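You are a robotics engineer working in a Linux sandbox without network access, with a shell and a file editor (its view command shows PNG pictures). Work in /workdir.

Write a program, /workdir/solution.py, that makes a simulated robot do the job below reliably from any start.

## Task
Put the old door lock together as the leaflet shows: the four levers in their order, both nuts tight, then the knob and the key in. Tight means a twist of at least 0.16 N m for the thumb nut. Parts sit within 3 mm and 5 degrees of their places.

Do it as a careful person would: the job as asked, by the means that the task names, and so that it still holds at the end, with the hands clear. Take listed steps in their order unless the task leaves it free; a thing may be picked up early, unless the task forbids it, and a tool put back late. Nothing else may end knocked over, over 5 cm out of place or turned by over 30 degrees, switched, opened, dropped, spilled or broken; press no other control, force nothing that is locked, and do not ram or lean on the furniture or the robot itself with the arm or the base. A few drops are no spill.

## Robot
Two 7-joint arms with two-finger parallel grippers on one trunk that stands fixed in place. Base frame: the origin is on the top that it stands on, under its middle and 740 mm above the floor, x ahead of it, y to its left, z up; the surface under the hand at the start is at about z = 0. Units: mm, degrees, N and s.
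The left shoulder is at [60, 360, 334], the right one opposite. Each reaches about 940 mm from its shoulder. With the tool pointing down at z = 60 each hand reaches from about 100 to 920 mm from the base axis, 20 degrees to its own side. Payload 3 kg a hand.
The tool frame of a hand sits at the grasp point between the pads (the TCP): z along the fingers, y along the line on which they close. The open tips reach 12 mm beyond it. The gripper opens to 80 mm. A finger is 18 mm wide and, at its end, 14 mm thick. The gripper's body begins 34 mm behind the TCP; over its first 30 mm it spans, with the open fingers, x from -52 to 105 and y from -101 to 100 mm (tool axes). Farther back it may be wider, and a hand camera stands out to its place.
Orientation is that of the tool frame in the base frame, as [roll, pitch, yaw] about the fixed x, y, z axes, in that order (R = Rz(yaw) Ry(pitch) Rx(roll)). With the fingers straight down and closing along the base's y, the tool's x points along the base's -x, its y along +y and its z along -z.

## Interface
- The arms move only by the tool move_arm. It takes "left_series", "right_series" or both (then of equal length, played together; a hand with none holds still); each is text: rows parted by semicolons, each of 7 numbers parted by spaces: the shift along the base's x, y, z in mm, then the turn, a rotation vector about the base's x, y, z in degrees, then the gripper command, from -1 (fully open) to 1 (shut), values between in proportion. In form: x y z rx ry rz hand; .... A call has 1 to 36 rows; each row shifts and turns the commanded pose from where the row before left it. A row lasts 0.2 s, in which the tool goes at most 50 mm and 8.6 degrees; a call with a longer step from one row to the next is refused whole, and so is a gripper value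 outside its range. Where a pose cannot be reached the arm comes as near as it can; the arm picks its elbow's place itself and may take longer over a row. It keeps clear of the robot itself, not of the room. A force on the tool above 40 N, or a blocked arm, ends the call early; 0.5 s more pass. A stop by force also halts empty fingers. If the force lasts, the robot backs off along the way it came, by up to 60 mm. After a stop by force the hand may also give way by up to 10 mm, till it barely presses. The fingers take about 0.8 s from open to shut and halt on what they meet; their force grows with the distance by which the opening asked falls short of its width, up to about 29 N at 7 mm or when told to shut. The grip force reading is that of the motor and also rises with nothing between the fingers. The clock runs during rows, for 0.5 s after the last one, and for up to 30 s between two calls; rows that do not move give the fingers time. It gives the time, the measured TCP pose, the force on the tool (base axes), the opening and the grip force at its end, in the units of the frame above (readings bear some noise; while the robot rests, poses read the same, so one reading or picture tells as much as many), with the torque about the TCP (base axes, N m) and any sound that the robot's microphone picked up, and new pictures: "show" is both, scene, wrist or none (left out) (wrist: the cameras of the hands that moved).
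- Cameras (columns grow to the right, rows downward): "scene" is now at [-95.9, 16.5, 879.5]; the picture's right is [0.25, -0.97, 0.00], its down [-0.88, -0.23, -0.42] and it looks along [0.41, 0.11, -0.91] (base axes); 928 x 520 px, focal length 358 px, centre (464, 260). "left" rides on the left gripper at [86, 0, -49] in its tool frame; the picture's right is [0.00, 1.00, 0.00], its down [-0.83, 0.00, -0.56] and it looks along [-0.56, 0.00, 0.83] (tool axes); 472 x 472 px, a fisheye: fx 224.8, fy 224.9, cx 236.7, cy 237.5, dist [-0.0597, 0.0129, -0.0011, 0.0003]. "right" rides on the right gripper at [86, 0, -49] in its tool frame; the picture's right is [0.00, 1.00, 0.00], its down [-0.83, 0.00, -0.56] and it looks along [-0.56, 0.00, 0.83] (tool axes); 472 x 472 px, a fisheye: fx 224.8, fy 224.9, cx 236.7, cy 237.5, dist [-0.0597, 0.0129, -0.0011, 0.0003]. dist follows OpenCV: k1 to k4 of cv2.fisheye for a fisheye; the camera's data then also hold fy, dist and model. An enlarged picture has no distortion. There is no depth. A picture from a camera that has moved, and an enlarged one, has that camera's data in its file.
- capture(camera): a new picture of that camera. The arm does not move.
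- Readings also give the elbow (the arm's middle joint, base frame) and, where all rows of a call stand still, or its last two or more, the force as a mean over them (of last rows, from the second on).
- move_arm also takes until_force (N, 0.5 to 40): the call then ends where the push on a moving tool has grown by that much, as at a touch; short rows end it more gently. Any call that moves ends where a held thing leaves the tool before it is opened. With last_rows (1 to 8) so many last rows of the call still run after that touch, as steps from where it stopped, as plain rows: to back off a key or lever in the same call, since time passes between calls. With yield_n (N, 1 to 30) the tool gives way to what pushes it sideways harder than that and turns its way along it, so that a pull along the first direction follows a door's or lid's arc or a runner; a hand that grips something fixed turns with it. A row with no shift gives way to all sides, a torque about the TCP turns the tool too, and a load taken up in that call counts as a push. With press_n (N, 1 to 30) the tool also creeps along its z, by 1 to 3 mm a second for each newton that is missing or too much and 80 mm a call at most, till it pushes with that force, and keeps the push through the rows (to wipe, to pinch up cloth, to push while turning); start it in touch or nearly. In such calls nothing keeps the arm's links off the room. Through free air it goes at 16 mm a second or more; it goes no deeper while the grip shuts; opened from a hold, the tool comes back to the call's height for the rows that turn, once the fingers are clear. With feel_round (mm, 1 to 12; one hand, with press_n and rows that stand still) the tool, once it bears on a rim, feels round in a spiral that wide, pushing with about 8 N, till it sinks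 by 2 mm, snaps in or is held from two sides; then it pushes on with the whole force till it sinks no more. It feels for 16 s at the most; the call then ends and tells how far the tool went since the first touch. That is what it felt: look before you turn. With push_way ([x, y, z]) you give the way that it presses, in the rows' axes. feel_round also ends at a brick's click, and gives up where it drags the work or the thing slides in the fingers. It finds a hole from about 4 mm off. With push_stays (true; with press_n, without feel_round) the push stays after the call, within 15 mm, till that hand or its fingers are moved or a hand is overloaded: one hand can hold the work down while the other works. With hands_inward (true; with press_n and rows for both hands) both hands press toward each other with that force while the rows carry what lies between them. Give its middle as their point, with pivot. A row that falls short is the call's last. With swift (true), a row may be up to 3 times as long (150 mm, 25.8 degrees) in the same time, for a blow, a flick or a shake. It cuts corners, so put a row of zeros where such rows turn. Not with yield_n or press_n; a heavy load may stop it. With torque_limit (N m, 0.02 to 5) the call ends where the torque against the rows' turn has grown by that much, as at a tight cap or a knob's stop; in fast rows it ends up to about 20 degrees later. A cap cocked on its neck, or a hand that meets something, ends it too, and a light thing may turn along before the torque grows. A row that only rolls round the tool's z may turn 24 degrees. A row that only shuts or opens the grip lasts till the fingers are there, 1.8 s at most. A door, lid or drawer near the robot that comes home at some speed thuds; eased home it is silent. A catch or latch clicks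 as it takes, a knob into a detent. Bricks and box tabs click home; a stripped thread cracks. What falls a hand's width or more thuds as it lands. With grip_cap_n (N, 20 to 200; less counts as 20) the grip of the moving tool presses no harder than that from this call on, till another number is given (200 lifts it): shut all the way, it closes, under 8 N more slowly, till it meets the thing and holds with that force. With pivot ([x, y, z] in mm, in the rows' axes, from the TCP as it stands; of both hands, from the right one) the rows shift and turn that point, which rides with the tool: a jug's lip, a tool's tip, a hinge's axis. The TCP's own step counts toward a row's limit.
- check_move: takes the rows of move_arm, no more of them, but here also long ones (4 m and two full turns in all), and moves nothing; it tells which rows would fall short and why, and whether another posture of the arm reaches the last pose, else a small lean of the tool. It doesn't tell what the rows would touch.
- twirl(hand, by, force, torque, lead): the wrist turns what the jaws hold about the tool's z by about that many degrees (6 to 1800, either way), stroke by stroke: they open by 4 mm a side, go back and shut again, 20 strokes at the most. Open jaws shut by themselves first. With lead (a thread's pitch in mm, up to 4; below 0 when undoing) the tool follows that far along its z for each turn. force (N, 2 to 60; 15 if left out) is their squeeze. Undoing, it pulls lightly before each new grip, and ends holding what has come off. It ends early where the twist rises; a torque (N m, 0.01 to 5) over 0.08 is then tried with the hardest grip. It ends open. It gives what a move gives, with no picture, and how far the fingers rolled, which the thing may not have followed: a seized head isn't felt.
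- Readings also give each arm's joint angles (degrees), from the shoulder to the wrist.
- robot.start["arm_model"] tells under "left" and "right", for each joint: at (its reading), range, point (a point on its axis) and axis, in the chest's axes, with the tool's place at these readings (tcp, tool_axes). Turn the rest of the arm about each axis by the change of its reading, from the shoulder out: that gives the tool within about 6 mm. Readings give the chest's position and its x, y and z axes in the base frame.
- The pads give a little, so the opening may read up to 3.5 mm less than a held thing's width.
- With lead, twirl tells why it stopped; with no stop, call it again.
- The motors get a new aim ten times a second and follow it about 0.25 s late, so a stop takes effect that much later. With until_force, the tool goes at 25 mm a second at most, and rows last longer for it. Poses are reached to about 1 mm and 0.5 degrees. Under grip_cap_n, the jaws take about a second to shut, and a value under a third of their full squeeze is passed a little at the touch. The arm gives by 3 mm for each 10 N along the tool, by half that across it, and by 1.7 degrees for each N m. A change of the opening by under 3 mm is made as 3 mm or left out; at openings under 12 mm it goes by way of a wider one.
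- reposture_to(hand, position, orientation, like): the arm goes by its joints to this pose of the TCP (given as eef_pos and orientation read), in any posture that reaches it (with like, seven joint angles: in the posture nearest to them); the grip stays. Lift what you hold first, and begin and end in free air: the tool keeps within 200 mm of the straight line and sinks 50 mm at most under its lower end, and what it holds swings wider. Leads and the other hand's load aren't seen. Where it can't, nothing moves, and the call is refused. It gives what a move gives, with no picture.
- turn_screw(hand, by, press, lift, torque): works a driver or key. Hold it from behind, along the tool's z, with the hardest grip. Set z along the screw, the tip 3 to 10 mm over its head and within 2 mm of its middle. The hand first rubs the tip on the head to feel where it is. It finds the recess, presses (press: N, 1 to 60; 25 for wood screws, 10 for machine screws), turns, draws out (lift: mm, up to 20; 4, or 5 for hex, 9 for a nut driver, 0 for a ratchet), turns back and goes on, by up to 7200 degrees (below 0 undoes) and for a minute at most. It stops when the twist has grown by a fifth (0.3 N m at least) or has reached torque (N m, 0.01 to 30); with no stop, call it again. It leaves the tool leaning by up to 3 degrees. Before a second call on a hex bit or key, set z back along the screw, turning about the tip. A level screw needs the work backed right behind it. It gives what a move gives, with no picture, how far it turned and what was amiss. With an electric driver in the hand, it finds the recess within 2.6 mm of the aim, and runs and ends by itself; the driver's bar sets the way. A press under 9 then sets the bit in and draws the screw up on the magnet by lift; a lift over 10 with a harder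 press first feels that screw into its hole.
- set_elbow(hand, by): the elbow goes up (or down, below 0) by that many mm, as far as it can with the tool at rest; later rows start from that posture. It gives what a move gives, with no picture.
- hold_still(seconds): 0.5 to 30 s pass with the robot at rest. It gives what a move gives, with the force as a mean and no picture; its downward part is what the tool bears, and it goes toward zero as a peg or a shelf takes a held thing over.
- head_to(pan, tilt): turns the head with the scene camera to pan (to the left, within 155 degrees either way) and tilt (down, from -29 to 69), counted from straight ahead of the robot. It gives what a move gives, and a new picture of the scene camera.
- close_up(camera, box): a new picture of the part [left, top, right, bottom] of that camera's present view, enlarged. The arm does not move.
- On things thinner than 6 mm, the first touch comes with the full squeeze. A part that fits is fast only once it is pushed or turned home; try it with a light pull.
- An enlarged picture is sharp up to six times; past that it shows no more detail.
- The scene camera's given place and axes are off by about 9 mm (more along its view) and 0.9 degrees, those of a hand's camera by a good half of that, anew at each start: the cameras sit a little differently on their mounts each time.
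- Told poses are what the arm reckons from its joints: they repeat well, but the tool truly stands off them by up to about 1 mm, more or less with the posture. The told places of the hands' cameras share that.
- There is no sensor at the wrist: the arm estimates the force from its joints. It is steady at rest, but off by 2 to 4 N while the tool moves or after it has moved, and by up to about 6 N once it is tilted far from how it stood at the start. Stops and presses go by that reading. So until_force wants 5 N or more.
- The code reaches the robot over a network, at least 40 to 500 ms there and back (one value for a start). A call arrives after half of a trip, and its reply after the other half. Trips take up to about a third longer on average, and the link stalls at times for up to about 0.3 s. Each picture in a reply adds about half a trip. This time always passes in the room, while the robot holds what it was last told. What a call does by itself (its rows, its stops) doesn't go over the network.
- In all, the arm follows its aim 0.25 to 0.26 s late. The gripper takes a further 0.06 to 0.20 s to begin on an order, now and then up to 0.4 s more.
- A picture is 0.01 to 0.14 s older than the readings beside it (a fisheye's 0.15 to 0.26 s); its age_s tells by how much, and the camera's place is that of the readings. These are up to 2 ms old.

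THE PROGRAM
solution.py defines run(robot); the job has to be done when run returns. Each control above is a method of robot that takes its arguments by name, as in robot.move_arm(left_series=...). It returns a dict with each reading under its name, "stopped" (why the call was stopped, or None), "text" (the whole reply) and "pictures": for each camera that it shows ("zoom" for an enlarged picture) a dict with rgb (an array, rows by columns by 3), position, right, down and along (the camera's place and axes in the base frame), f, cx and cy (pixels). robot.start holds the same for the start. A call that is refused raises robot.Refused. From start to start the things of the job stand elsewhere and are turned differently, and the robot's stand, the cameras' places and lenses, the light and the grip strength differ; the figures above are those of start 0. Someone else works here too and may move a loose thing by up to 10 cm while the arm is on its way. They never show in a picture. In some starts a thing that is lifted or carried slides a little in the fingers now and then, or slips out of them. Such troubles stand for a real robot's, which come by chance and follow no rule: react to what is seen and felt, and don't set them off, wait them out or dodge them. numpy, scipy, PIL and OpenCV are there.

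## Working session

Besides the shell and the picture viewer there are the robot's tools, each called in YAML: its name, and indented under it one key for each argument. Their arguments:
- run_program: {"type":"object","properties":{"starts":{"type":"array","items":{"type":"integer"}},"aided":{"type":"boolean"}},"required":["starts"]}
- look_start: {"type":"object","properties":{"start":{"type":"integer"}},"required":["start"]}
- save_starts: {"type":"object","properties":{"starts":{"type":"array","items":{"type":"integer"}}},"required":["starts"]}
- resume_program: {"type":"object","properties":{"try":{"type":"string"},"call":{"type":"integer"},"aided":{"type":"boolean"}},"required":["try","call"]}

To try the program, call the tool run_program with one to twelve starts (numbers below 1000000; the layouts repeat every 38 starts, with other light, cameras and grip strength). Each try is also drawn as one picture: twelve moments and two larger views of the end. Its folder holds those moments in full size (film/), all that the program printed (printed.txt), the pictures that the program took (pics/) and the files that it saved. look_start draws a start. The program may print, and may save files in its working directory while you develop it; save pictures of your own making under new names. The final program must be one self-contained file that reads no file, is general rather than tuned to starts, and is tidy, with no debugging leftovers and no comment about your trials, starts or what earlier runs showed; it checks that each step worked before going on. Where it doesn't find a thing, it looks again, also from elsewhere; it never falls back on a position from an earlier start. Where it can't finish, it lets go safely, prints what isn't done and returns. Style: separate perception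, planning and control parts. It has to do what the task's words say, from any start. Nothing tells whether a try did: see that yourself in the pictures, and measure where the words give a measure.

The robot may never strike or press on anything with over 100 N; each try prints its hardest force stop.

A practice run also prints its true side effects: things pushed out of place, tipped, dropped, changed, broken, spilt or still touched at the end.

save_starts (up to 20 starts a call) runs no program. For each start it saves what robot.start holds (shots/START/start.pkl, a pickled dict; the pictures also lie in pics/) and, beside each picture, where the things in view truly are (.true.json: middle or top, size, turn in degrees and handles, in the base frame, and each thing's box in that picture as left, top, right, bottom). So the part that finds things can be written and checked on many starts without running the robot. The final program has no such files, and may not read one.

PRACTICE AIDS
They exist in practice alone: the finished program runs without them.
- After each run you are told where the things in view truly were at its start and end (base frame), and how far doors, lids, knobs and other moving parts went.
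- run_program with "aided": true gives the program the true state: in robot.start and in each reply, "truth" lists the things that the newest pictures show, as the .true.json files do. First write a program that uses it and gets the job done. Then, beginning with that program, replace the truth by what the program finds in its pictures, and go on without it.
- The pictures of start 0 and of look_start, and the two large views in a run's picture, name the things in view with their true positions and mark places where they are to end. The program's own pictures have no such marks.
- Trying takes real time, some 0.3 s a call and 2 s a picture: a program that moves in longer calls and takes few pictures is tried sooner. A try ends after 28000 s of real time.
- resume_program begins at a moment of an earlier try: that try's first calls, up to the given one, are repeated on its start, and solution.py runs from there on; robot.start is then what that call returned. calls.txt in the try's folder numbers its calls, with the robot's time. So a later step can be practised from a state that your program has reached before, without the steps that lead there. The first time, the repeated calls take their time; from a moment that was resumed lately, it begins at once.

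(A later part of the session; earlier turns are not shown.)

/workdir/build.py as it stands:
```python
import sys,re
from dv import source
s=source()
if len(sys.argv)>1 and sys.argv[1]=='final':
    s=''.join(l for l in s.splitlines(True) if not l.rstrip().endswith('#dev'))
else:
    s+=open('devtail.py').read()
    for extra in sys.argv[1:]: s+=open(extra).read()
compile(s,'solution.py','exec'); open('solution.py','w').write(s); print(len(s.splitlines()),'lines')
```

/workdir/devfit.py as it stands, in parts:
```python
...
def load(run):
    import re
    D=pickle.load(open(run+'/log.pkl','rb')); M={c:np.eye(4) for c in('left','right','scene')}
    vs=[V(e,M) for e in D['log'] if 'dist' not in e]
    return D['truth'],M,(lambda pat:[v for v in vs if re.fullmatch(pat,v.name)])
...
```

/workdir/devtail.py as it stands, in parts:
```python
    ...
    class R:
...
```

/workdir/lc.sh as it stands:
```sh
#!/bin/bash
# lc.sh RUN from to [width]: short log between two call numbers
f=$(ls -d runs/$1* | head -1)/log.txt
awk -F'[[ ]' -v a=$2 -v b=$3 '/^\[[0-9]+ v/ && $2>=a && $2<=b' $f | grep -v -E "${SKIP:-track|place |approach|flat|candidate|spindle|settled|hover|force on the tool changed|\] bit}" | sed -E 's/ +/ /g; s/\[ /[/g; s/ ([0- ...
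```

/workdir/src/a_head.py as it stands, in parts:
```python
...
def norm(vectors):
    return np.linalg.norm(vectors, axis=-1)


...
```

```bash
cd /workdir && SKIP="track|approach|settled|hover|aim|then|spindle|stopped move" ./lc.sh 047_start12 0 2000 170 | head -100
```

```text
[415 v0] ===== second nut (128 MB)
[420 v1] socket 0.54 [-3.58 -0.36 -0.11 -0.14 -0.46 -5.53] <-0.4 3.5 -0.1 | -0.4 0.1 -5.5>
[424 v3] refine first nut 0.72 <304.9 108.2 37.2 | 0.5 -0.4 63.1> [0.72]
[424 v3] sits? first nut [0.67 -1.71 -1.03 1.66 -0.12 2.35]
[432 v5] gap 23.80 24.60
[433 v5] twirl -1440 0.60 None -950.00 <305.3 107.9 57.3 | 179.3 0.5 111.9>
[434 v5] twirl -1440 0.60 None -900.00 <305.2 107.8 59 | 178.8 0.2 112.2>
[435 v5] stopped twirl it has come off its thread and is still held
[435 v5] twirl -1440 0.60 it has come off its thread and is still held -180.00 <306 107.3 64.1 | 178.8 0.2 112.3>
[445 v7] place 0 240
[448 v8] set down True <450.6 -58.7 0.7 | -0.2 -0.1 150.3>
[454 v10] refine first nut 0.92 <450.5 -59.1 0.9 | -0.2 0.1 149.6> [0.92 0.88
[454 v10] chosen <450.5 -59.1 0.9 | -0 -0.2 22.2> 96.56 96.55
[454 v10] flat? 0.72 0.88 <450.5 -58.9 0 | -0 0 23.6>
[454 v10] sits? first nut [146.15 -169. -38.21 1.04 -0.52 -8.58]
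[458 v12] refine cover 0.71 <299.7 48.8 36.2 | -0.2 -1.3 -89.3> [0.71]
[458 v12] sits? cover [0.17 -2.82 -0.13 -0.25 -0.23 -0.06]
[458 v12] plan cover table right <0 0 20 | 180 0 90> 0.10 0.59
[472 v14] gap 13.90 13.60
[478 v16] place 0 88
[481 v17] set down True <509.8 -399.9 0.3 | 0.2 0.1 60.2>
[487 v19] refine cover 0.84 <509.5 -399.6 0.2 | -0.4 0 60.4> [0.84 0.81
[487 v19] flat? 0.81 0.81 <509.5 -399.6 0 | -0 0 60.4>
[487 v19] sits? cover [209.93 -451.36 -36.33 0.95 1.25 149.7 ]
[491 v22] sits? black lever [-0.32 -0.15 -0.7 1.41 2.45 0.93]
[495 v25] sits? follower [1.17 0.83 -1.49 1.65 -0.37 -5.58]
[499 v28] sits? follower [1.09 -0.27 0.03 0.57 0.6 -4.32]
[503 v30] refine follower 0.72 <300.6 8.9 17.4 | 0.2 0.5 82.3> [0.72]
[503 v30] sits? follower [0.47 -0.67 1.07 -0.43 0.21 -8.17]
[503 v30] plan follower seat right <0 0 17.5 | 180 0 90> 0.92 1.86
[511 v32] gap 16.90 18.10
[526 v37] press [0.67 0.48 0.54 -0.08 0.33 -0.17] [-1.7, -1.6, 2.6]
[530 v39] sits? follower [-0.45 0.43 0.89 -0.13 0.72 -0.62]
[530 v39] sits? cover [209.3 -449.03 -34.27 0.1 0.01 149.82]
[530 v39] plan cover seat right <0 0 20 | 180 0 90> 0.57 0.58
[539 v41] gap 13.90 13.60
[558 v47] press [0.5 0.62 9.27 -0.04 0.08 0.11] [-1.8, -1.1, -2.3]
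[559 v47] felt [-1. -1.18 -0.03 0.46 -0.22 -0.49] [-0.7, 0.9, -1.9]
[563 v49] sits? cover [-0.02 -1.7 0.03 0.15 0.3 -0.4 ]
[563 v49] ===== first nut (238 MB)
[565 v50] socket 1.02 [0.67 0.83 0.05 -0.05 -0.03 0. ] <0.8 -0.7 0.1 | -0 0.1 0>
[565 v50] sits? first nut [145.22 -166.98 -37.49 0.17 0.17 -8.26]
[565 v50] sits? first nut [145.22 -166.98 -37.49 0.17 0.17 -8.26]
[565 v50] plan first nut seat right <0 0 17.2 | -180 0 -180> 0.07 0.09
[573 v52] gap 23.80 24.60
[588 v57] press [0.56 -0.54 4.63 -0.1 0.09 -0.1 ] [-0.5, -0.8, 1.5]
[589 v57] twirl 720 0.25 None 720.00 <305.4 107.7 56.8 | -179.5 -0.2 150.1>
[591 v57] twirl 720 0.25 None 720.00 <306.1 107.2 52.5 | 179.8 -0.5 149.6>
[593 v57] twirl 720 0.25 None 720.00 <306.4 107.1 53.1 | -179.4 0 149>
[595 v57] stopped twirl the twist at the wrist rose to the torque asked for
[595 v57] twirl 720 0.25 the twist at the wrist rose to the torque asked for 2.00 <304.8 108.3 53.5 | 180 0.2 134.9>
[598 v59] sits? first nut [1.26 -1.04 0.14 -0.68 0.52 -2.31]
[598 v59] ===== second nut (238 MB)
[600 v60] socket 1.02 [0.67 0.79 0.08 -0.09 0.05 -0.63] <0.8 -0.7 0.1 | 0.1 0.1 -0.6>
[600 v60] sits? second nut [55.14 -374.53 -37.37 0.22 0.34 2.66]
[600 v60] sits? second nut [55.14 -374.53 -37.37 0.22 0.34 2.66]
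[600 v60] plan second nut seat left <0 0 17.2 | -180 0 -180> 6.43 6.79
[605 v60] REFUSED reposture_to was refused: it found no way there; nothing moved {'hand': 'left', 'position': [321.5276837725686, -381.1114225634622, 82.19999999999999], 
[612 v62] gap 24.10 24.60
[627 v67] press [-0.49 -0.02 5.26 0.12 0.04 -0.1 ] [1.1, 1.3, 0.9]
[628 v67] twirl 720 0.25 None 720.00 <264.8 -6.4 57.6 | -179.5 0.1 30>
[630 v67] twirl 720 0.25 None 720.00 <265.2 -6.1 52 | -179.4 0.1 29.4>
[632 v67] twirl 720 0.25 None 720.00 <265.5 -5.7 52.5 | -179.8 0.5 29>
[634 v67] stopped twirl the twist at the wrist rose to the torque asked for
[634 v67] twirl 720 0.25 the twist at the wrist rose to the torque asked for 31.00 <265.2 -6.2 52.2 | -179.9 -0.2 56.7>
[637 v69] sits? second nut [0.27 -0.84 0.27 -0.32 0.41 1.87]
[637 v69] ===== knob (238 MB)
[637 v69] sits? knob [-150.43 23.78 -21.77 0.23 -0.11 18.97]
[637 v69] plan knob seat left <0 0 56 | 180 0 75> 1.84 1.86
[648 v71] gap 47.70 49
[656 v75] follower <0.6 -0.2 -0 | -0 -0 0>
[661 v78] follower <0.7 0.2 0.1 | -0 -0 -0>
[668 v78] press [0.3 -0.45 -0.07 0.24 0.07 -0.04] [1, 0.5, -0.4]
[672 v80] sits? knob [0.66 -0.35 0.06 0.4 0.94 0.95]
[672 v80] ===== key (238 MB)
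[672 v80] sits? key [115.64 -305.67 -11.02 -0.06 0.04 25.14]
[672 v80] plan key seat right <0 0 70.5 | 180 0 0> 0.79 0.80
[687 v82] gap 4.80 4.70
[695 v85] bit 19.60 5.40
[700 v88] bit 10.69 -1.95
[707 v88] press [0.52 0.14 0.75 0.2 -0.1 -0.05] [-0.2, -0.3, 1.5]
[715 v91] sits? key [1.22 0.38 0.15 0.08 0.16 0.02]
[717 v91] ===== end (238 MB)
```

```bash
cd /workdir && cat > fin.py <<'EOF'
# fin.py RUNGLOB: last known truth of each part against its seat (case frame)
import sys,glob,pickle,numpy as np
SEAT={'dead bolt':(-38,-22,24),'brass lock':(-19,-22,20),'steel lock':(-19,-22,23),'copper lock':(-19,-22,25),'black lock':(-19,-22,28),'latch':(-16.5,24.1,22),'follower':(40,0,27),'cover':(0,0,43),'door knob':(40,0,53),'door key':(-28,5,54)}
for run in sorted(r for g in sys.argv[1:] for r in glob.glob('runs/'+g+'*')):
    last={}
    for f in sorted(glob.glob(run+'/v/*.pkl'))[-60:]:
        for t in pickle.load(open(f,'rb'))['truth'] or []: last[t['name']+('%d'%(t['centre'][0]>last.get('lock case',{'centre':[0]})['centre'][0]-10) if 'nut' in t['name'] else '')]=t
    if 'lock case' not in last: continue
    c=last['lock case']; a=np.radians(c['yaw']); R=np.array([[np.cos(a),np.sin(a)],[-np.sin(a),np.cos(a)]]); out=[]
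    for k,s in SEAT.items():
        t=[t for n,t in last.items() if k in n]
        if not t: out.append(k[:4]+'?'); continue
        t=t[0]; d=np.r_[R@(np.array(t['centre'][:2])-c['centre'][:2]),t['centre'][2]]-s
        y=(t['yaw']-c['yaw']+45)%90-45
        out.append('%s %.0f/%d/%d%s'%(k.split()[-1][:3] if 'door' in k else k[:3],np.linalg.norm(d),y,t['tilt'],'!' if np.linalg.norm(d)>2.4 or abs(y)>3 or t['tilt']>3 else ''))
    print(run[5:],' '.join(out),[t['centre'][2] for n,t in last.items() if 'nut' in n])
EOF
python3 fin.py 038 040 041 042 047
```

```text
038_start0 dea 1/-1/0 bra 1/-1/0 ste 1/0/0 cop 1/0/0 bla 1/-1/0 lat 3/0/0! fol 0/0/0 cov 1/0/0 kno 0/0/0 key 1/-1/0 [45.0, 45.0]
038_start19 dea 287/16/0! bra 378/-17/0! ste 286/-17/0! cop 426/-17/0! bla 331/-17/0! lat 213/-43/0! fol 96/19/0! cov 271/17/0! kno 184/-43/0! key 373/8/0! [8.0, 8.0]
038_start2 dea 1/0/0 bra 1/1/0 ste 1/2/0 cop 1/1/0 bla 1/0/0 lat 2/1/0 fol 0/-2/0 cov 1/0/0 kno 1/-2/0 key 1/0/1 [45.0, 45.0]
038_start21 dea 1/0/0 bra 1/1/0 ste 0/0/0 cop 1/0/0 bla 1/0/0 lat 1/0/0 fol 1/-1/0 cov 1/0/0 kno 1/0/0 key 2/0/0 [45.0, 45.0]
038_start22 dea 0/0/0 bra 1/0/0 ste 1/0/0 cop 1/0/0 bla 0/0/0 lat 284/21/11! fol 247/33/90! cov 295/-12/0! kno 182/44/0! key 382/18/0! [8.0, 8.0]
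038_start3 dea 1/1/0 bra 0/1/0 ste 0/1/0 cop 0/1/0 bla 1/-1/0 lat 396/0/90! fol 1/0/0 cov 402/-11/0! kno 148/-42/0! key 370/-19/0! [8.0]
038_start5 dea 287/5/0! bra 383/-17/0! ste 290/-17/0! cop 430/-17/0! bla 336/-17/0! lat 355/-27/0! fol 269/35/0! cov 258/-27/0! kno 160/-4/70! key 334/-15/0! [8.0, 8.0]
038_start6 dea 250/9/15! bra 375/18/0! ste 276/18/0! cop 426/18/0! bla 327/18/0! lat 499/23/5! fol 176/41/0! cov 293/28/0! kno 102/-45/0! key 336/-24/0! [8.0, 8.0]
040_start30 dea 427/3/0! bra 302/30/0! ste 281/2/0! cop 413/0/0! bla 331/2/4! lat 337/-27/24! fol 258/-10/0! cov 195/7/0! kno 381/-42/0! key 353/-16/0! [8.0]
040_start4 dea 1/0/0 bra 1/-1/0 ste 1/-1/0 cop 1/-1/0 bla 1/-1/0 lat 1/0/0 fol 1/0/0 cov 1/0/0 kno 1/-1/0 key 178/0/90! [44.0, 45.0]
040_start5 dea 1/0/0 bra 0/1/0 ste 0/0/0 cop 1/0/0 bla 0/0/0 lat 287/-39/55! fol 0/-1/0 cov 258/-27/0! kno 160/-4/70! key 334/-15/0! [8.0, 8.0]
040_start6 dea 2/0/0 bra 1/-1/0 ste 1/-1/0 cop 21/0/118! bla 326/18/0! lat 499/23/5! fol 176/41/0! cov 292/28/0! kno 103/-45/0! key 336/-24/0! [8.0, 8.0]
040_start9 dea 1/0/0 bra 1/-1/0 ste 1/-1/0 cop 0/-1/0 bla 0/-1/0 lat 1/0/0 fol 1/2/0 cov 1/0/0 kno 1/2/0 key 17/-13/90! [45.0, 45.0]
041_start3 dea 1/0/0 bra 1/-1/0 ste 1/0/0 cop 1/0/0 bla 1/0/0 lat 2/-1/0 fol 1/-1/0 cov 1/0/0 kno 1/-1/0 key 1/-1/0 [45.0, 45.0]
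041_start30 dea 1/0/0 bra 1/-2/0 ste 1/-1/0 cop 1/-1/0 bla 1/0/0 lat 2/0/0 fol 1/-1/0 cov 0/0/0 kno 1/-1/0 key 1/-1/0 [45.0, 45.0]
041_start5 dea 0/0/0 bra 0/0/0 ste 0/0/0 cop 0/0/0 bla 0/0/0 lat 1/0/0 fol 1/1/0 cov 1/0/0 kno 2/0/0 key 1/0/0 [45.0, 45.0]
041_start6 dea 1/-1/0 bra 1/-1/0 ste 1/-1/0 cop 0/-1/0 bla 1/1/0 lat 1/0/0 fol 1/1/0 cov 1/0/0 kno 1/5/0! key 0/0/0 [45.0, 45.0]
041_start7 dea 1/0/0 bra 1/-1/0 ste 1/-1/0 cop 1/-2/0 bla 0/-1/0 lat 1/0/0 fol 1/3/0 cov 1/0/0 kno 1/3/0 key 1/0/0 [45.0, 45.0]
041_start8 dea 1/0/0 bra 0/0/0 ste 1/-1/0 cop 1/-1/0 bla 1/-1/0 lat 2/0/0 fol 1/2/0 cov 1/0/0 kno 2/2/0 key 1/-1/0 [45.0, 45.0]
042_start10 dea 1/0/0 bra 1/0/0 ste 1/0/0 cop 1/-1/0 bla 1/0/0 lat 1/0/0 fol 0/1/0 cov 1/0/0 kno 0/4/0! key 1/0/0 [45.0, 45.0]
042_start11 dea 1/0/0 bra 1/0/0 ste 1/0/0 cop 1/0/0 bla 1/0/0 lat 0/1/0 fol 1/-3/0 cov 1/1/0 kno 1/-5/0! key 0/1/0 [45.0, 45.0]
042_start12 dea 0/0/0 bra 1/2/0 ste 1/1/0 cop 1/2/0 bla 1/1/0 lat 2/0/0 fol 0/-8/0! cov 0/0/0 kno 1/-8/0! key 1/0/0 [45.0, 47.0]
042_start13 dea 1/0/0 bra 0/1/0 ste 1/0/0 cop 1/-1/0 bla 1/0/0 lat 1/0/0 fol 1/-4/0! cov 1/0/0 kno 1/-5/0! key 0/0/0 [45.0, 45.0]
042_start14 dea 1/0/0 bra 0/-1/0 ste 1/0/0 cop 0/0/0 bla 0/-1/0 lat 3/1/0! fol 1/1/0 cov 1/0/0 kno 2/1/0 key 236/-27/90! [44.0, 45.0]
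042_start15 dea 0/0/0 bra 0/0/0 ste 1/0/0 cop 1/-1/0 bla 1/-1/0 lat 2/0/0 fol 1/-2/0 cov 0/0/0 kno 1/-5/0! key 1/0/0 [45.0, 45.0]
047_start12 dea 0/0/0 bra 0/2/0 ste 0/1/0 cop 0/1/0 bla 0/1/0 lat 1/-1/0 fol 1/-1/0 cov 1/0/0 kno 1/-2/0 key 1/0/0 [45.0, 45.0]
```

```bash
cd /workdir && python3 build.py && wc -l src/*.py && cat src/g_job.py
```

```text
2686 lines
   132 src/a_head.py
   140 src/b_geo.py
   329 src/c_parts.py
   208 src/d2_scene.py
   534 src/d_see.py
   530 src/e_plan.py
   120 src/f_ctl.py
   622 src/g_job.py
  2615 total
class Lookout:
    """Brings the hands and their cameras about and keeps the scene up to date."""
    STATIONS = ((300, 570, 450), (320, 170, 450)), ((480, 650, 430), (470, 370, 480), (180, 90, 420))

    def __init__(self, body, scene, planner):
        self.body, self.scene, self.planner = body, scene, planner

    def travel(self, hand, tool, posture):
        """Brings a hand to a pose in free air, in about that posture."""
        if other_hand(hand) not in self.body.loads:
            self.park(other_hand(hand))
        with self.planner.attempt(hand, tool):
            (posture,), (reached,) = self.body.arms[hand].solve(tool[None], posture)
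            if not reached:
                raise NoWay(f'the {hand} arm does not reach there')
            self._follow_route(hand, tool, posture)

    def park(self, hand):
        """Brings a hand out of the way, if it can get there."""
        tool, posture = self.planner.parks[hand]
        if norm(self.body.tool(hand)[:3, 3] - tool[:3, 3]) > 10:
            with contextlib.suppress(NoWay):
                self._follow_route(hand, tool, posture)

    def _follow_route(self, hand, tool, posture):
        for stop in self.planner.route(hand, posture)[:-1]:
            self.body.swing(hand, self.body.arms[hand].chain(stop)[0][0], stop)
        self.body.swing(hand, tool, posture)

    def survey(self, stations):
        """Views of the table from stations (x, how far aside, z), with each hand on its own side."""
        views = []
        for hand, station in itertools.product(HANDS, stations):
            self.travel(hand, *self.planner.station(hand, *station))
            x, y = station[0], self.body.tool(hand)[1, 3]
            views.append(self.body.look(hand, raised(rectangle(x - 380, x + 400, y - 500, y + 500), 0), 0))
            for x0, y0 in itertools.product((x - 350, x + 10), (y - 400, y - 20)):
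                views.append(self.body.look(hand, raised(rectangle(x0, x0 + 400, y0, y0 + 420), 0), 0))
        return views

    def views_of(self, point, reach, distance, slants, earlier=(), **options):
        """Views of all within reach of a point, each from another side."""
        views = []
        for slant in slants:
            for far in (distance, distance, distance + 70, distance + 140):
                with contextlib.suppress(NoWay):
                    hand, tool, posture = self.planner.viewpoint(point, far, [*earlier, *views], slant, **options)
                    self.travel(hand, tool, posture)
                    views.append(self.body.look(hand, point, reach))
                    break
        return views

    def view_of_pads(self, hand):
        self.body.set_opening(hand, 0)
        view = self.body.look(hand, carry(self.body.tool(hand), SHUT_PADS.corners), 12)
        self.body.set_opening(hand, FULL_OPENING)
        return view

    def explore(self):
        """Finds the table, the leaflet and the case, corrects the cameras, and looks for all the rest."""
        scene, views = self.scene, []
        for hand in HANDS:
            self.body.rise(hand, max(420 - self.body.tool(hand)[2, 3], 0))
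        for stations in self.STATIONS:
            if scene['leaflet'].pose is None or scene['case'].pose is None:
                views += self.survey(stations)
                scene.table = table_extent(views, [scene['robot']])
                log('table', scene.table)  #dev
                if self.discover(scene['leaflet'], views, scene.table):
                    scene.end_table_behind_leaflet()
                    self.discover(scene['case'], views, scene.table)
        if scene['case'].pose is None:
            raise Trouble('the leaflet or the lock case is not found')
        scene.calibrate([view for hand in HANDS for view in self.views_of(
            scene['case'].middle, 105, 250, (10, 35, 35, 35, 25), hands=[hand], turned=True)],
            [self.view_of_pads(hand) for hand in HANDS])
        mark('calibrated')  #dev
        for thing in [scene['leaflet']] + scene.missing():
            self.discover(thing, views, scene.table)
        mark('explored')  #dev

    def discover(self, thing, views, area, any_way_up=False):
        """Searches the views for a thing and looks closely at the likely places; tells whether it is found."""
        tried = []
        for found in self.scene.candidates(thing, views, area, any_way_up):
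            for score, pose in sorted(found, key=lambda item: -item[0])[:3]:
                middle = carry(pose, thing.shape.middle)
                log('candidate', thing.name, score, pose)  #dev
                if score > LIKELY and all(norm(middle - place) > 25 for place in tried):
                    tried.append(middle)
                    self.scene.put(thing, pose)
                    if not thing.kind.loose or self.inspect(thing):
                        return True
        thing.pose = None
        return False

    def inspect(self, thing):
        """Looks closely at a thing from two sides; tells whether it is there."""
        reach = thing.shape.radius + 18
        views = self.views_of(thing.middle, reach, max(220, 2 * reach), (20, 30))
        thing.inspected = bool(views) and self.scene.refine(thing, views) > SEEN
        return thing.inspected

    def locate(self, thing):
        """Makes sure where a thing is: near its last place, or anywhere; tells whether it is found."""
        if thing.pose is not None:
            if thing.inspected or (thing.corners[:, 2].min() < 45 and self.inspect(thing)):
                return True
            place, thing.pose = thing.middle * [1, 1, 0], None
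            if self.discover(thing, self.views_of(place, 170, 330, (10, 25)), area_round(place, 190), True):
                return True
        return any(self.discover(thing, self.survey(stations), self.scene.table) for stations in self.STATIONS)

    def confirm(self, hand, thing):
        """Checks from where a hand is that a thing has not moved by much, and notes just where it is."""
        view = self.body.look(hand, thing.corners, 10)
        if other_hand(hand) in self.body.loads:
            return self.confirm_offered(view, other_hand(hand))
        height, tilt = (0.02, 0.02) if thing.kind.rested(thing.pose) is not thing.pose else (0.5, 1.0)
        pose = self.scene.track(thing, [view], shift(*thing.middle), (3, 3, height, tilt, tilt, 4),
                                ((4, 4, 0, 0, 0, 5), 0.8))
        thing.inspected = pose is not None and np.max(norm(carry(pose, thing.shape.corners) - thing.corners)) < 6
        if thing.inspected:
            thing.pose = pose
        return thing.inspected

    def confirm_offered(self, view, giver):
        """Notes where a thing is that one hand holds out, as the other one sees it; tells whether it shows."""
        thing = self.body.loads[giver][0]
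        own = self.body.look(giver, thing.corners, 8)
        own.blinds, view.blinds = (own.blinds + view.blinds,) * 2
        self.regard(giver, [own, view])
        pose = self.scene.track(thing, [view], shift(*thing.middle), (1.5, 1.5, 1.5, 1.5, 1.5, 1.5),
                                ((2, 2, 2, 0, 0, 0), 0.6), ((5, 5, 5, 4, 4, 4), 1.4))
        if pose is not None:
            thing.pose = pose
            self.body.bear(giver, thing)
        return pose is not None

    def regard(self, hand, views=()):
        """Measures how a held thing sits in the fingers. Views of the key on edge do not tell that."""
        thing = self.body.loads[hand][0]
        eyes = [view.eye for view in views] or [(self.body.tool(hand) @ self.body.cameras[hand].mount)[:3, 3]]
        if thing is self.scene['key'] and np.abs(unit(eyes - thing.middle) @ thing.pose[:3, 1]).max() < 0.25:
            return
        views = views or [self.body.look(hand, thing.corners, 8)]
        pose = self.scene.track(thing, views, self.body.tool(hand), (2, 0.5, 2, 1, 6, 2), ((2, 0, 2, 0, 5, 3), 0.6),
                                ((8, 0, 8, 0, 20, 10), 1.6), ((16, 0, 16, 0, 70, 0), 4.0))
        thing.pose = self.scene.right_way_round(thing, thing.pose if pose is None else pose, views)
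        self.body.bear(hand, thing)

    def side_views(self, hand):
        """The other hand's view of a key or knob that is held over the lock, whose lower end the holding
        hand sees badly. It is placed so that it shows the lock where the holding hand sees it."""
        thing, tool = self.body.loads[hand][0], self.body.tool(hand)
        views = self.views_of(carry(thing.pose, 5 * Z), 75, 260, [55], hands=[other_hand(hand)],
                              along=thing.pose[:3, 1] if thing is self.scene['key'] else None)
        for view in views:
            view.blinds.append((gripper_shape(round(self.body.opening(hand))), tool))
            view.tool = inverse(self.scene.lock_offset([view])) @ view.tool
        return views

    def sight_lock(self, views):
        """Measures where the lock is as a hand sees it in the posture that it has now; tells whether it shows."""
        offset = self.scene.lock_offset(views)
        self.scene.put(self.scene['case'], offset @ self.scene['case'].pose)
        return not np.array_equal(offset, np.eye(4))

    def sight_lock_past(self, hold):
        """The same from beside the lock, for a hand whose load would hide it from above."""
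        for tool in self.planner.lookouts_past(hold):
            self.travel(hold.hand, tool, hold.posture)
            if self.sight_lock([self.body.look(hold.hand, self.scene['case'].corners, 6)]):
                break

    def cover_is_propped(self):
        """Whether the follower has come out of the cover's hole, so that it holds the cover up."""
        views = self.views_of(carry(self.scene['cover'].pose, [*KNOB_WAY, 0]), 70, 220, [0])
        return bool(views) and self.sight_lock(views) and self.scene.follower_is_askew(views)

    def place_is_free(self, hand, thing, pose):
        """Whether bare wood shows where a held thing is to be laid."""
        spots = carry(pose, thinned(thing.shape.cloud, 60))[:, None] * [1, 1, 0] + lattice((-15, 15), (-15, 15), [0])
        spots = spots.reshape(-1, 3)
        view = self.body.look(hand, spots, 10)
        spots = spots[view.shows(spots, [thing])]
        odd = spots[view.look_up(view.colours['wood'], view.project(spots)[0]) < 0.2]
        log('place', len(odd), len(spots))  #dev
        if len(odd) > 0.08 * len(spots):
            self.scene.cluttered = np.concatenate([self.scene.cluttered, odd])
        return len(odd) <= 0.08 * len(spots)


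class Handler:
    """Takes things, hands them over, lays them down and lets go of them."""

    def __init__(self, lookout):
        self.lookout, self.body, self.scene, self.planner = lookout, lookout.body, lookout.scene, lookout.planner

    def take(self, thing, hold, spare):
        """Grips a thing by a hold, having looked at it twice on the way in."""
        hand, opening = hold.hand, np.clip(hold.width + 2 * spare, 12, FULL_OPENING)
        self.lookout.travel(hand, thing.pose @ hold.grip @ shift(z=-STANDOFF), hold.posture)
        self.body.set_opening(hand, opening)
        for gap in (22, 0):
            with self.planner.attempt(hand, self.body.tool(hand)):
                if not self.lookout.confirm(hand, thing):
                    raise Trouble(f'the {thing.name} is no longer where it was')
            goal = thing.pose @ hold.grip @ shift(z=-gap)
            if not gap:
                self.body.settle(hand, goal @ shift(z=-20), np.zeros(3), 0.5)
            touched = self.body.feel_to(hand, goal, 4.5 if gap else 2.5)
            log('approach', gap, touched, step_between(goal, self.body.tool(hand)))  #dev
            with self.planner.attempt(hand, goal):
                if norm(self.body.tool(hand)[:3, 3] - goal[:3, 3]) > 2.5:
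                    raise Trouble(f'the fingers do not get to the {thing.name}')
        if not touched and is_shallow(thing, hold):
            self.body.feel_to(hand, shift(z=-2.5) @ goal, 0.8, 5)
            log('deeper', step_between(goal, self.body.tool(hand)))  #dev
        self.body.set_opening(hand, 0)
        thing.inspected = False
        log('gap', self.body.opening(hand), hold.width)  #dev
        with self.planner.attempt(hand, goal):
            if not max(hold.width - 4.5, 0.8) < self.body.opening(hand) < hold.width + 2:
                self.body.set_opening(hand, opening)
                raise Trouble(f'the fingers did not close on the {thing.name} as they should')
        for neighbour in self.scene.neighbours(thing, 4):
            neighbour.inspected = False
        thing.pose = self.body.tool(hand) @ inverse(hold.grip)
        self.body.bear(hand, thing)

    def centre(self, hold, spare):
        """Narrows the fingers round a hold without gripping, which nudges what is between them to their middle."""
        hand, tool = hold.hand, hold.pose @ hold.grip
        self.lookout.travel(hand, tool @ shift(z=-STANDOFF), hold.posture)
        self.body.set_opening(hand, hold.width + 2 * spare)
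        if not self.body.feel_to(hand, tool):
            self.body.settle(hand, tool, np.zeros(3), 0.6)
            self.body.set_opening(hand, hold.width + 2.6)
            self.body.set_opening(hand, hold.width + 2 * spare)
        self.body.glide(hand, tool @ shift(z=-STANDOFF), 15)

    def lift(self, hand):
        thing = self.body.loads[hand][0]
        self.draw_back(hand, np.clip(self.scene.ceiling - thing.corners[:, 2].min(), 30, STANDOFF))
        self.lookout.regard(hand)

    def draw_back(self, hand, height):
        self.body.glide(hand, shift(*self.planner.way_up(hand, height)) @ self.body.tool(hand), 15)

    def hold(self, hand):
        """The hold that a hand has now."""
        return Hold(hand, self.body.loads[hand][1], self.body.opening(hand) + 1, 0.0)

    def release(self, hand, spare):
        thing = self.body.loads.pop(hand)[0]
        self.body.set_opening(hand, np.clip(self.body.opening(hand) + 1 + 2 * spare, 12, FULL_OPENING))
        return thing

    def hand_over(self, give, take):
        thing = self.body.loads[give.hand][0]
        self.lookout.travel(give.hand, give.pose @ give.grip, give.posture)
        self.lookout.regard(give.hand)
        self.take(thing, take, TABLE_SPARE)
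        self.release(give.hand, 2 * TABLE_SPARE)
        self.body.glide(give.hand, self.body.tool(give.hand) @ shift(z=-STANDOFF), 15)
        self.lookout.park(give.hand)
        self.lookout.regard(take.hand)

    def lay_down(self, hold):
        """Lays a held thing on the table; tells whether it did, or found the place taken or the thing held otherwise."""
        hand, thing = hold.hand, self.body.loads[hold.hand][0]
        self.lookout.travel(hand, shift(z=STANDOFF) @ hold.pose @ hold.grip, hold.posture)
        if not self.lookout.place_is_free(hand, thing, hold.pose):
< truncated lines 286-332 >
...n no longer rest on anything else;
# focus: its points that have to meet the lock, the main one first.
Step = namedtuple('Step', 'name base seat entry drop home focus')

STEPS = (
    Step('dead bolt', 'case', shift(-38, PIVOT[1], FLOOR), 18, 0, 4, [(38, 0, 0), (-40, 0, 0)]),
    *(Step(f'{material} lever', 'case', shift(-19, PIVOT[1], FLOOR + BOLT_PLATE + k * LEVER_PLATE),
           14.4 - k * LEVER_PLATE, max(5.8 - k * LEVER_PLATE, 3), max(9 - k * LEVER_PLATE, 4.8),
           [(19, 0, 0), (-20, 0, 0)])
      for k, (material, *_) in enumerate(LEVERS)),
    Step('follower', 'case', shift(*KNOB_WAY, FLOOR), 3.4, 0, 1.7, [(0, 0, 0), (0, 15, 10), (0, -15, 10)]),
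    Step('latch', 'case', shift(-16.5, LATCH_WAY, FLOOR), 18, 0, 3, [(-20, 0, 0), (-60, 0, 0), (60, 0, 0)]),
    Step('cover', 'case', shift(z=RIM), STUD_TOP - RIM, 0, 1.6, [(0, 0, 0), *raised(np.array(STUDS), 0)]),
    *(Step(f'{which} nut', 'case', shift(*stud, COVER_TOP), STUD_TOP - COVER_TOP, 4.3, 7.3, [(0, 0, 0), (0, 0, 15)])
      for which, stud in zip(('first', 'second'), STUDS)),
    Step('knob', 'follower', shift(z=5.5), 14.8, 0, 7, [(0, 0, 0), (0, 0, 20)]),
    Step('key', 'cover', shift(*KEY_WAY, FLOOR - RIM), 21, 1.8, 3.6, [(0, 0, 0), (-12, 0, 19), (0, 0, 66)]),
)


class Job:
    def __init__(self, robot):
        self.body = Body(robot)
        self.scene = Scene([arm.shoulder for arm in self.body.arms.values()])
        self.planner = Planner(self.body, self.scene)
        self.lookout = Lookout(self.body, self.scene, self.planner)
        self.handler = Handler(self.lookout)
        self.to_do = list(STEPS)
        watch(self)  #dev

    def run(self):
        try:
            self.lookout.explore()
            reopenings = 2
            while self.to_do:
                mark(self.to_do[0].name)  #dev
                if 'nut' in self.to_do[0].name and reopenings and self.lookout.cover_is_propped():
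                    reopenings -= 1
                    self.reopen()
                if self.to_do[0].name == 'cover':
                    self.review(('black lever', 'follower'))
                self.do(self.to_do[0])
                self.to_do.pop(0)
        except Exception as trouble:
            log('STOPPED', trouble, '' if isinstance(trouble, Trouble) else __import__('traceback').format_exc())  #dev
            print(f'Stopped, because {trouble}. Not done: {", ".join(step.name for step in self.to_do)}.')
        self.handler.retire()

    def do(self, step):
        self.persist(self.advance, step)
        self.scene.lock.append(self.scene[step.name])

    def reopen(self):
        """Takes off the cover and what came after it."""
        while self.to_do[0].name != 'cover':
            self.to_do.insert(0, STEPS[-len(self.to_do) - 1])
            self.scene.lock.remove(self.scene[self.to_do[0].name])
            self.persist(self.take_off, self.to_do[0])

    def persist(self, action, step):
        """Repeats an action for a step till it tells that it is done, also where something goes wrong."""
        thing, reason = self.scene[step.name], 'it could not be gripped as needed'
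        for _ in range(24):
            try:
                if self.body.loads:
                    raise Trouble('what a hand holds cannot be laid down')
                self.find(thing)
                if action(step):
                    return
            except Lost:
                raise
            except Exception as trouble:
                log('TROUBLE', trouble, '' if isinstance(trouble, Trouble) else __import__('traceback').format_exc())  #dev
                reason, thing.inspected = trouble, False
                self.handler.recover()
        raise Trouble(f'the {thing.name} does not come to its place ({reason})')

    def advance(self, step):
        """Does the next thing that a step needs; tells whether its part then sits in its place."""
        thing = self.scene[step.name]
        if 'nut' in step.name and self.lies_within(step, 7, 8):
            self.screw_down(step, hand := self.grip_nut(thing))
            self.body.rise(hand, 45)
        elif self.lies_within(step, 6, 8) and self.check(step):
            return True
        else:
            hand = self.move(thing, step)
        if hand is None:
            return False
        return self.check(step, hand) or (thing.name == 'key' and self.straighten(step))

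    def take_off(self, step):
        """Does the next thing that the undoing of a step needs; tells whether its part is off the lock."""
        thing = self.scene[step.name]
        if not self.lies_within(step, 20, 30):
            return True
        if 'nut' in step.name:
            self.unscrew(thing, self.grip_nut(thing))
            self.handler.recover()
        else:
            self.move(thing)
        return False

    def review(self, names):
        """Looks again at parts that later ones may have nudged, and puts them right if need be."""
        for step in STEPS:
            if step.name in names and not self.check(step):
                self.scene.lock.remove(self.scene[step.name])
                self.do(step)

    def find(self, thing):
        """Locates a thing; if it does not show, things that lie on others are laid aside first."""
        while not self.lookout.locate(thing):
            on_top = [other for other in self.scene.others(*self.scene.lock)
                      if other.name in ('dead bolt', 'latch', 'cover') and other.corners[:, 2].max() > 26]
            if not on_top:
                raise Lost(f'the {thing.name} is not found')
            self.find(on_top[0])
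            self.move(on_top[0])

    def seats(self, step):
        """The poses in which a part counts as in its place."""
        return self.scene[step.base].pose @ step.seat @ self.scene[step.name].kind.twins

    def seat(self, step):
        """The one of these poses that is turned most nearly as the part is."""
        seats = self.seats(step)
        return seats[turn_between(seats, self.scene[step.name].pose).argmin()]

    def lies_within(self, step, distance, angle):
        """Whether a part is thought to be that near to its seat."""
        thing, seat = self.scene[step.name], self.seat(step)
        miss = step_between(seat @ shift(*thing.shape.middle), thing.pose @ shift(*thing.shape.middle))
        log('sits?', step.name, miss)  #dev
        return norm(miss[:3]) < distance and norm(miss[3:5] if 'nut' in step.name else miss[3:]) < angle

    def move(self, thing, step=None):
        """Takes a thing and brings it to its seat, or else a step nearer to it; with no step it is laid aside.
        Gives the hand, if it let go of the thing at its seat."""
        seats = shift(z=step.drop) @ self.seats(step) if step else None
        slant = 4 if 'nut' in thing.name else 20 if thing.name == 'knob' else 50
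        takes, spare = self.planner.takes(thing)
        in_the_way = self.scene.burdens(thing) or ([] if takes else self.planner.blockers(thing))
        if in_the_way and (step or self.scene.burdens(thing)):
            log('in the way', in_the_way[0].name)  #dev
            self.find(in_the_way[0])
            self.move(in_the_way[0])
            return None
        if not takes:
            raise Trouble(f'there is no way to grip the {thing.name}')
        plan = self.planner.plan(thing, takes, seats, slant)
        hold = plan.hold.before
        log('plan', thing.name, plan.where, hold.hand, hold.grip, hold.cost, plan.hold.cost, hold.posture, plan.hold.posture)  #dev
        self.handler.take(thing, hold, spare)
        self.handler.lift(hand := hold.hand)
        for _ in range(4):
            plan = self.planner.plan(thing, [self.handler.hold(hand)], seats, slant + 3, least=-1)
            log('then', plan.where, plan.hold.grip, plan.hold.pose)  #dev
            if plan.where == 'seat':
                if self.insert(step, plan.hold):
                    return hand
            elif plan.where == 'hand':
                self.handler.hand_over(plan.hold, plan.then)
                hand = plan.then.hand
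            elif self.handler.lay_down(plan.hold):
                return None
        raise Trouble(f'there is no place for the {thing.name}')

    def pictures(self, step, hand):
        """A view of a part and the whole lock, and a close one of where they meet."""
        thing, focus = self.scene[step.name], np.array(step.focus, float)
        meeting = np.concatenate([carry(thing.pose, focus), carry(shift(z=step.entry) @ self.seat(step), focus[:1])])
        return [self.body.look(hand, np.concatenate([thing.corners, self.scene['case'].corners]), 4),
                self.body.look(hand, meeting, 16)]

    def aim(self, step, hand):
        """The tool pose that brings a held part to its seat, by what the hand's camera sees now."""
        views = self.pictures(step, hand)
        if step.name != 'cover':
            self.lookout.sight_lock(views)
        self.lookout.regard(hand, views + (self.lookout.side_views(hand) if step.name in ('knob', 'key') else []))
        if step.base == 'follower':
            self.scene.sight_follower(views[1:])
        thing, grip = self.body.loads[hand]
        seat = self.seat(step)
        if 'nut' in step.name:
            seat = seat @ yaw(heading(inverse(seat) @ thing.pose))
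        return seat @ grip

    def insert(self, step, hold):
        """Lowers a held part into its seat and lets go; tells whether it did, or found it held otherwise."""
        hand, thing, body = hold.hand, self.scene[step.name], self.body
        if step.name == 'cover':
            self.lookout.sight_lock_past(hold)
        self.lookout.travel(hand, shift(z=STANDOFF) @ hold.pose @ hold.grip, hold.posture)
        goal = self.aim(step, hand)
        if turn_between(goal, body.tool(hand)) > body.SMALL_TURN - 3:
            return False
        body.feel_to(hand, shift(z=step.entry + 9) @ goal)
        for _ in range(5):
            goal = self.aim(step, hand)
            point = carry(inverse(body.loads[hand][1]), np.array(step.focus[0], float))
            log('aim', step_between(body.tool(hand), goal), 'grip', body.loads[hand][1])  #dev
            body.settle(hand, shift(z=step.entry + 2.5) @ goal, point, 0.3)
            log('settled', step_between(body.tool(hand), goal))  #dev
            mark('hover ' + step.name)  #dev
            if self.press_home(step, hand, goal):
                break
            body.rise(hand, goal[2, 3] + step.entry + 9 - body.tool(hand)[2, 3])
        else:
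            raise Trouble(f'the {thing.name} does not go in')
        if 'nut' in step.name:
            self.screw_down(step, hand)
        else:
            self.handler.release(hand, SEAT_SPARE)
        thing.pose = self.seat(step)
        body.rise(hand, 45)
        return True

    def press_home(self, step, hand, goal):
        """Feels the held part down to its seat; tells whether it got there."""
        def is_home():
            return self.body.tool(hand)[2, 3] - goal[2, 3] < step.home

        self.body.feel_to(hand, shift(z=step.drop - 0.8) @ goal, 1.5)
        log('press', step_between(goal, self.body.tool(hand)), self.body.state[hand + '_contact_force'])  #dev
        if not is_home():
            self.body.feel_round(hand, 3, 8)
            log('felt', step_between(goal, self.body.tool(hand)), self.body.state[hand + '_contact_force'])  #dev
        return is_home()

    def grip_nut(self, nut):
        """Grips a nut that is on its stud; gives the hand."""
        holds = self.planner.holds(nut, nut.pose[None], self.planner.offers(nut), TABLE_SPARE, slant=10)[0]
        if not holds:
            raise Trouble(f'there is no way to grip the {nut.name}')
        self.handler.take(nut, holds[0], TABLE_SPARE)
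        return holds[0].hand

    def unscrew(self, nut, hand):
        """Turns a nut up its stud; if it comes off, it stays in the hand."""
        height = self.body.tool(hand)[2, 3]
        for _ in range(3):
            self.body.twirl(hand, -1440, 0.6, -THREAD_PITCH)
            if self.body.opening(hand) < nut.kind.sites[0].width + 2:
                self.body.set_opening(hand, 0)
                nut.pose = shift(z=self.body.tool(hand)[2, 3] - height) @ nut.pose
                self.body.bear(hand, nut)
                self.handler.lift(hand)
                break

    def screw_down(self, step, hand):
        """Turns a nut down its stud till it is tight; where the fingers slide on it, a lesser twist has to show."""
        for by, torque in ((720, 0.25),) * 5 + ((90, 0.21), (90, 0.18)):
            if self.body.twirl(hand, by, torque, THREAD_PITCH):
                return
            deep = shift(*carry(self.seat(step), (FINGER_TIP + 4) * Z)) @ yaw(heading(self.body.tool(hand))) @ roll(180)
            self.body.feel_to(hand, deep, 2)
        raise Trouble(f'the {step.name} does not get tight')

    def straighten(self, step):
        """Stands a key upright that leans in the keyhole, by centring its ring both ways; tells whether it sits."""
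        key = self.scene[step.name]
        for _ in range(5):
            key.pose = self.seat(step)
            for across in (Y, X):
                offers = [offer for offer in self.planner.offers(key)
                          if offer.grip[2, 3] > 60 and abs(offer.grip[:3, 1] @ across) > 0.9]
                for hold in self.planner.holds(key, key.pose[None], offers, 11, slant=20)[0][:1]:
                    self.handler.centre(hold, 11)
            if self.check(step):
                return True
        return False

    def is_seated(self, step, hand):
        """Whether a hand's camera shows a part in its place."""
        thing, believed = self.scene[step.name], self.scene[step.name].pose
        views = self.pictures(step, hand)
        if thing is not self.scene['cover']:
            self.lookout.sight_lock(views)
        seat = thing.pose = self.seat(step)
        pose = self.scene.track(thing, views, shift(*seat[:3, 3] + 8 * Z), (1.5, 1.5, 1.5, 3, 3, 3),
                                ((2, 2, 3, 0, 0, 3), 0.8), ((2, 2, 0, 4, 4, 0), 0.8), ((2, 2, 0, 9, 9, 0), 1.5))
        thing.pose = believed if pose is None else pose
        return pose is not None and self.lies_within(step, 2.4, 4)

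    def check(self, step, hand=None):
        """Whether a part sits in its place, seen by the hand that brought it or else from other sides."""
        thing, views = self.scene[step.name], []
        along = self.seat(step)[:3, 1] if step.name == 'key' else None
        if hand and along is None and self.is_seated(step, hand):
            return True
        for slant in (20, 30) if along is None else (50, 40):
            views += self.lookout.views_of(thing.middle, 60, 230, [slant], views, along=along)
            if views and self.is_seated(step, views[-1].camera.hand):
                return True
        thing.inspected = False
        return False


def run(robot):
    Job(robot).run()
```

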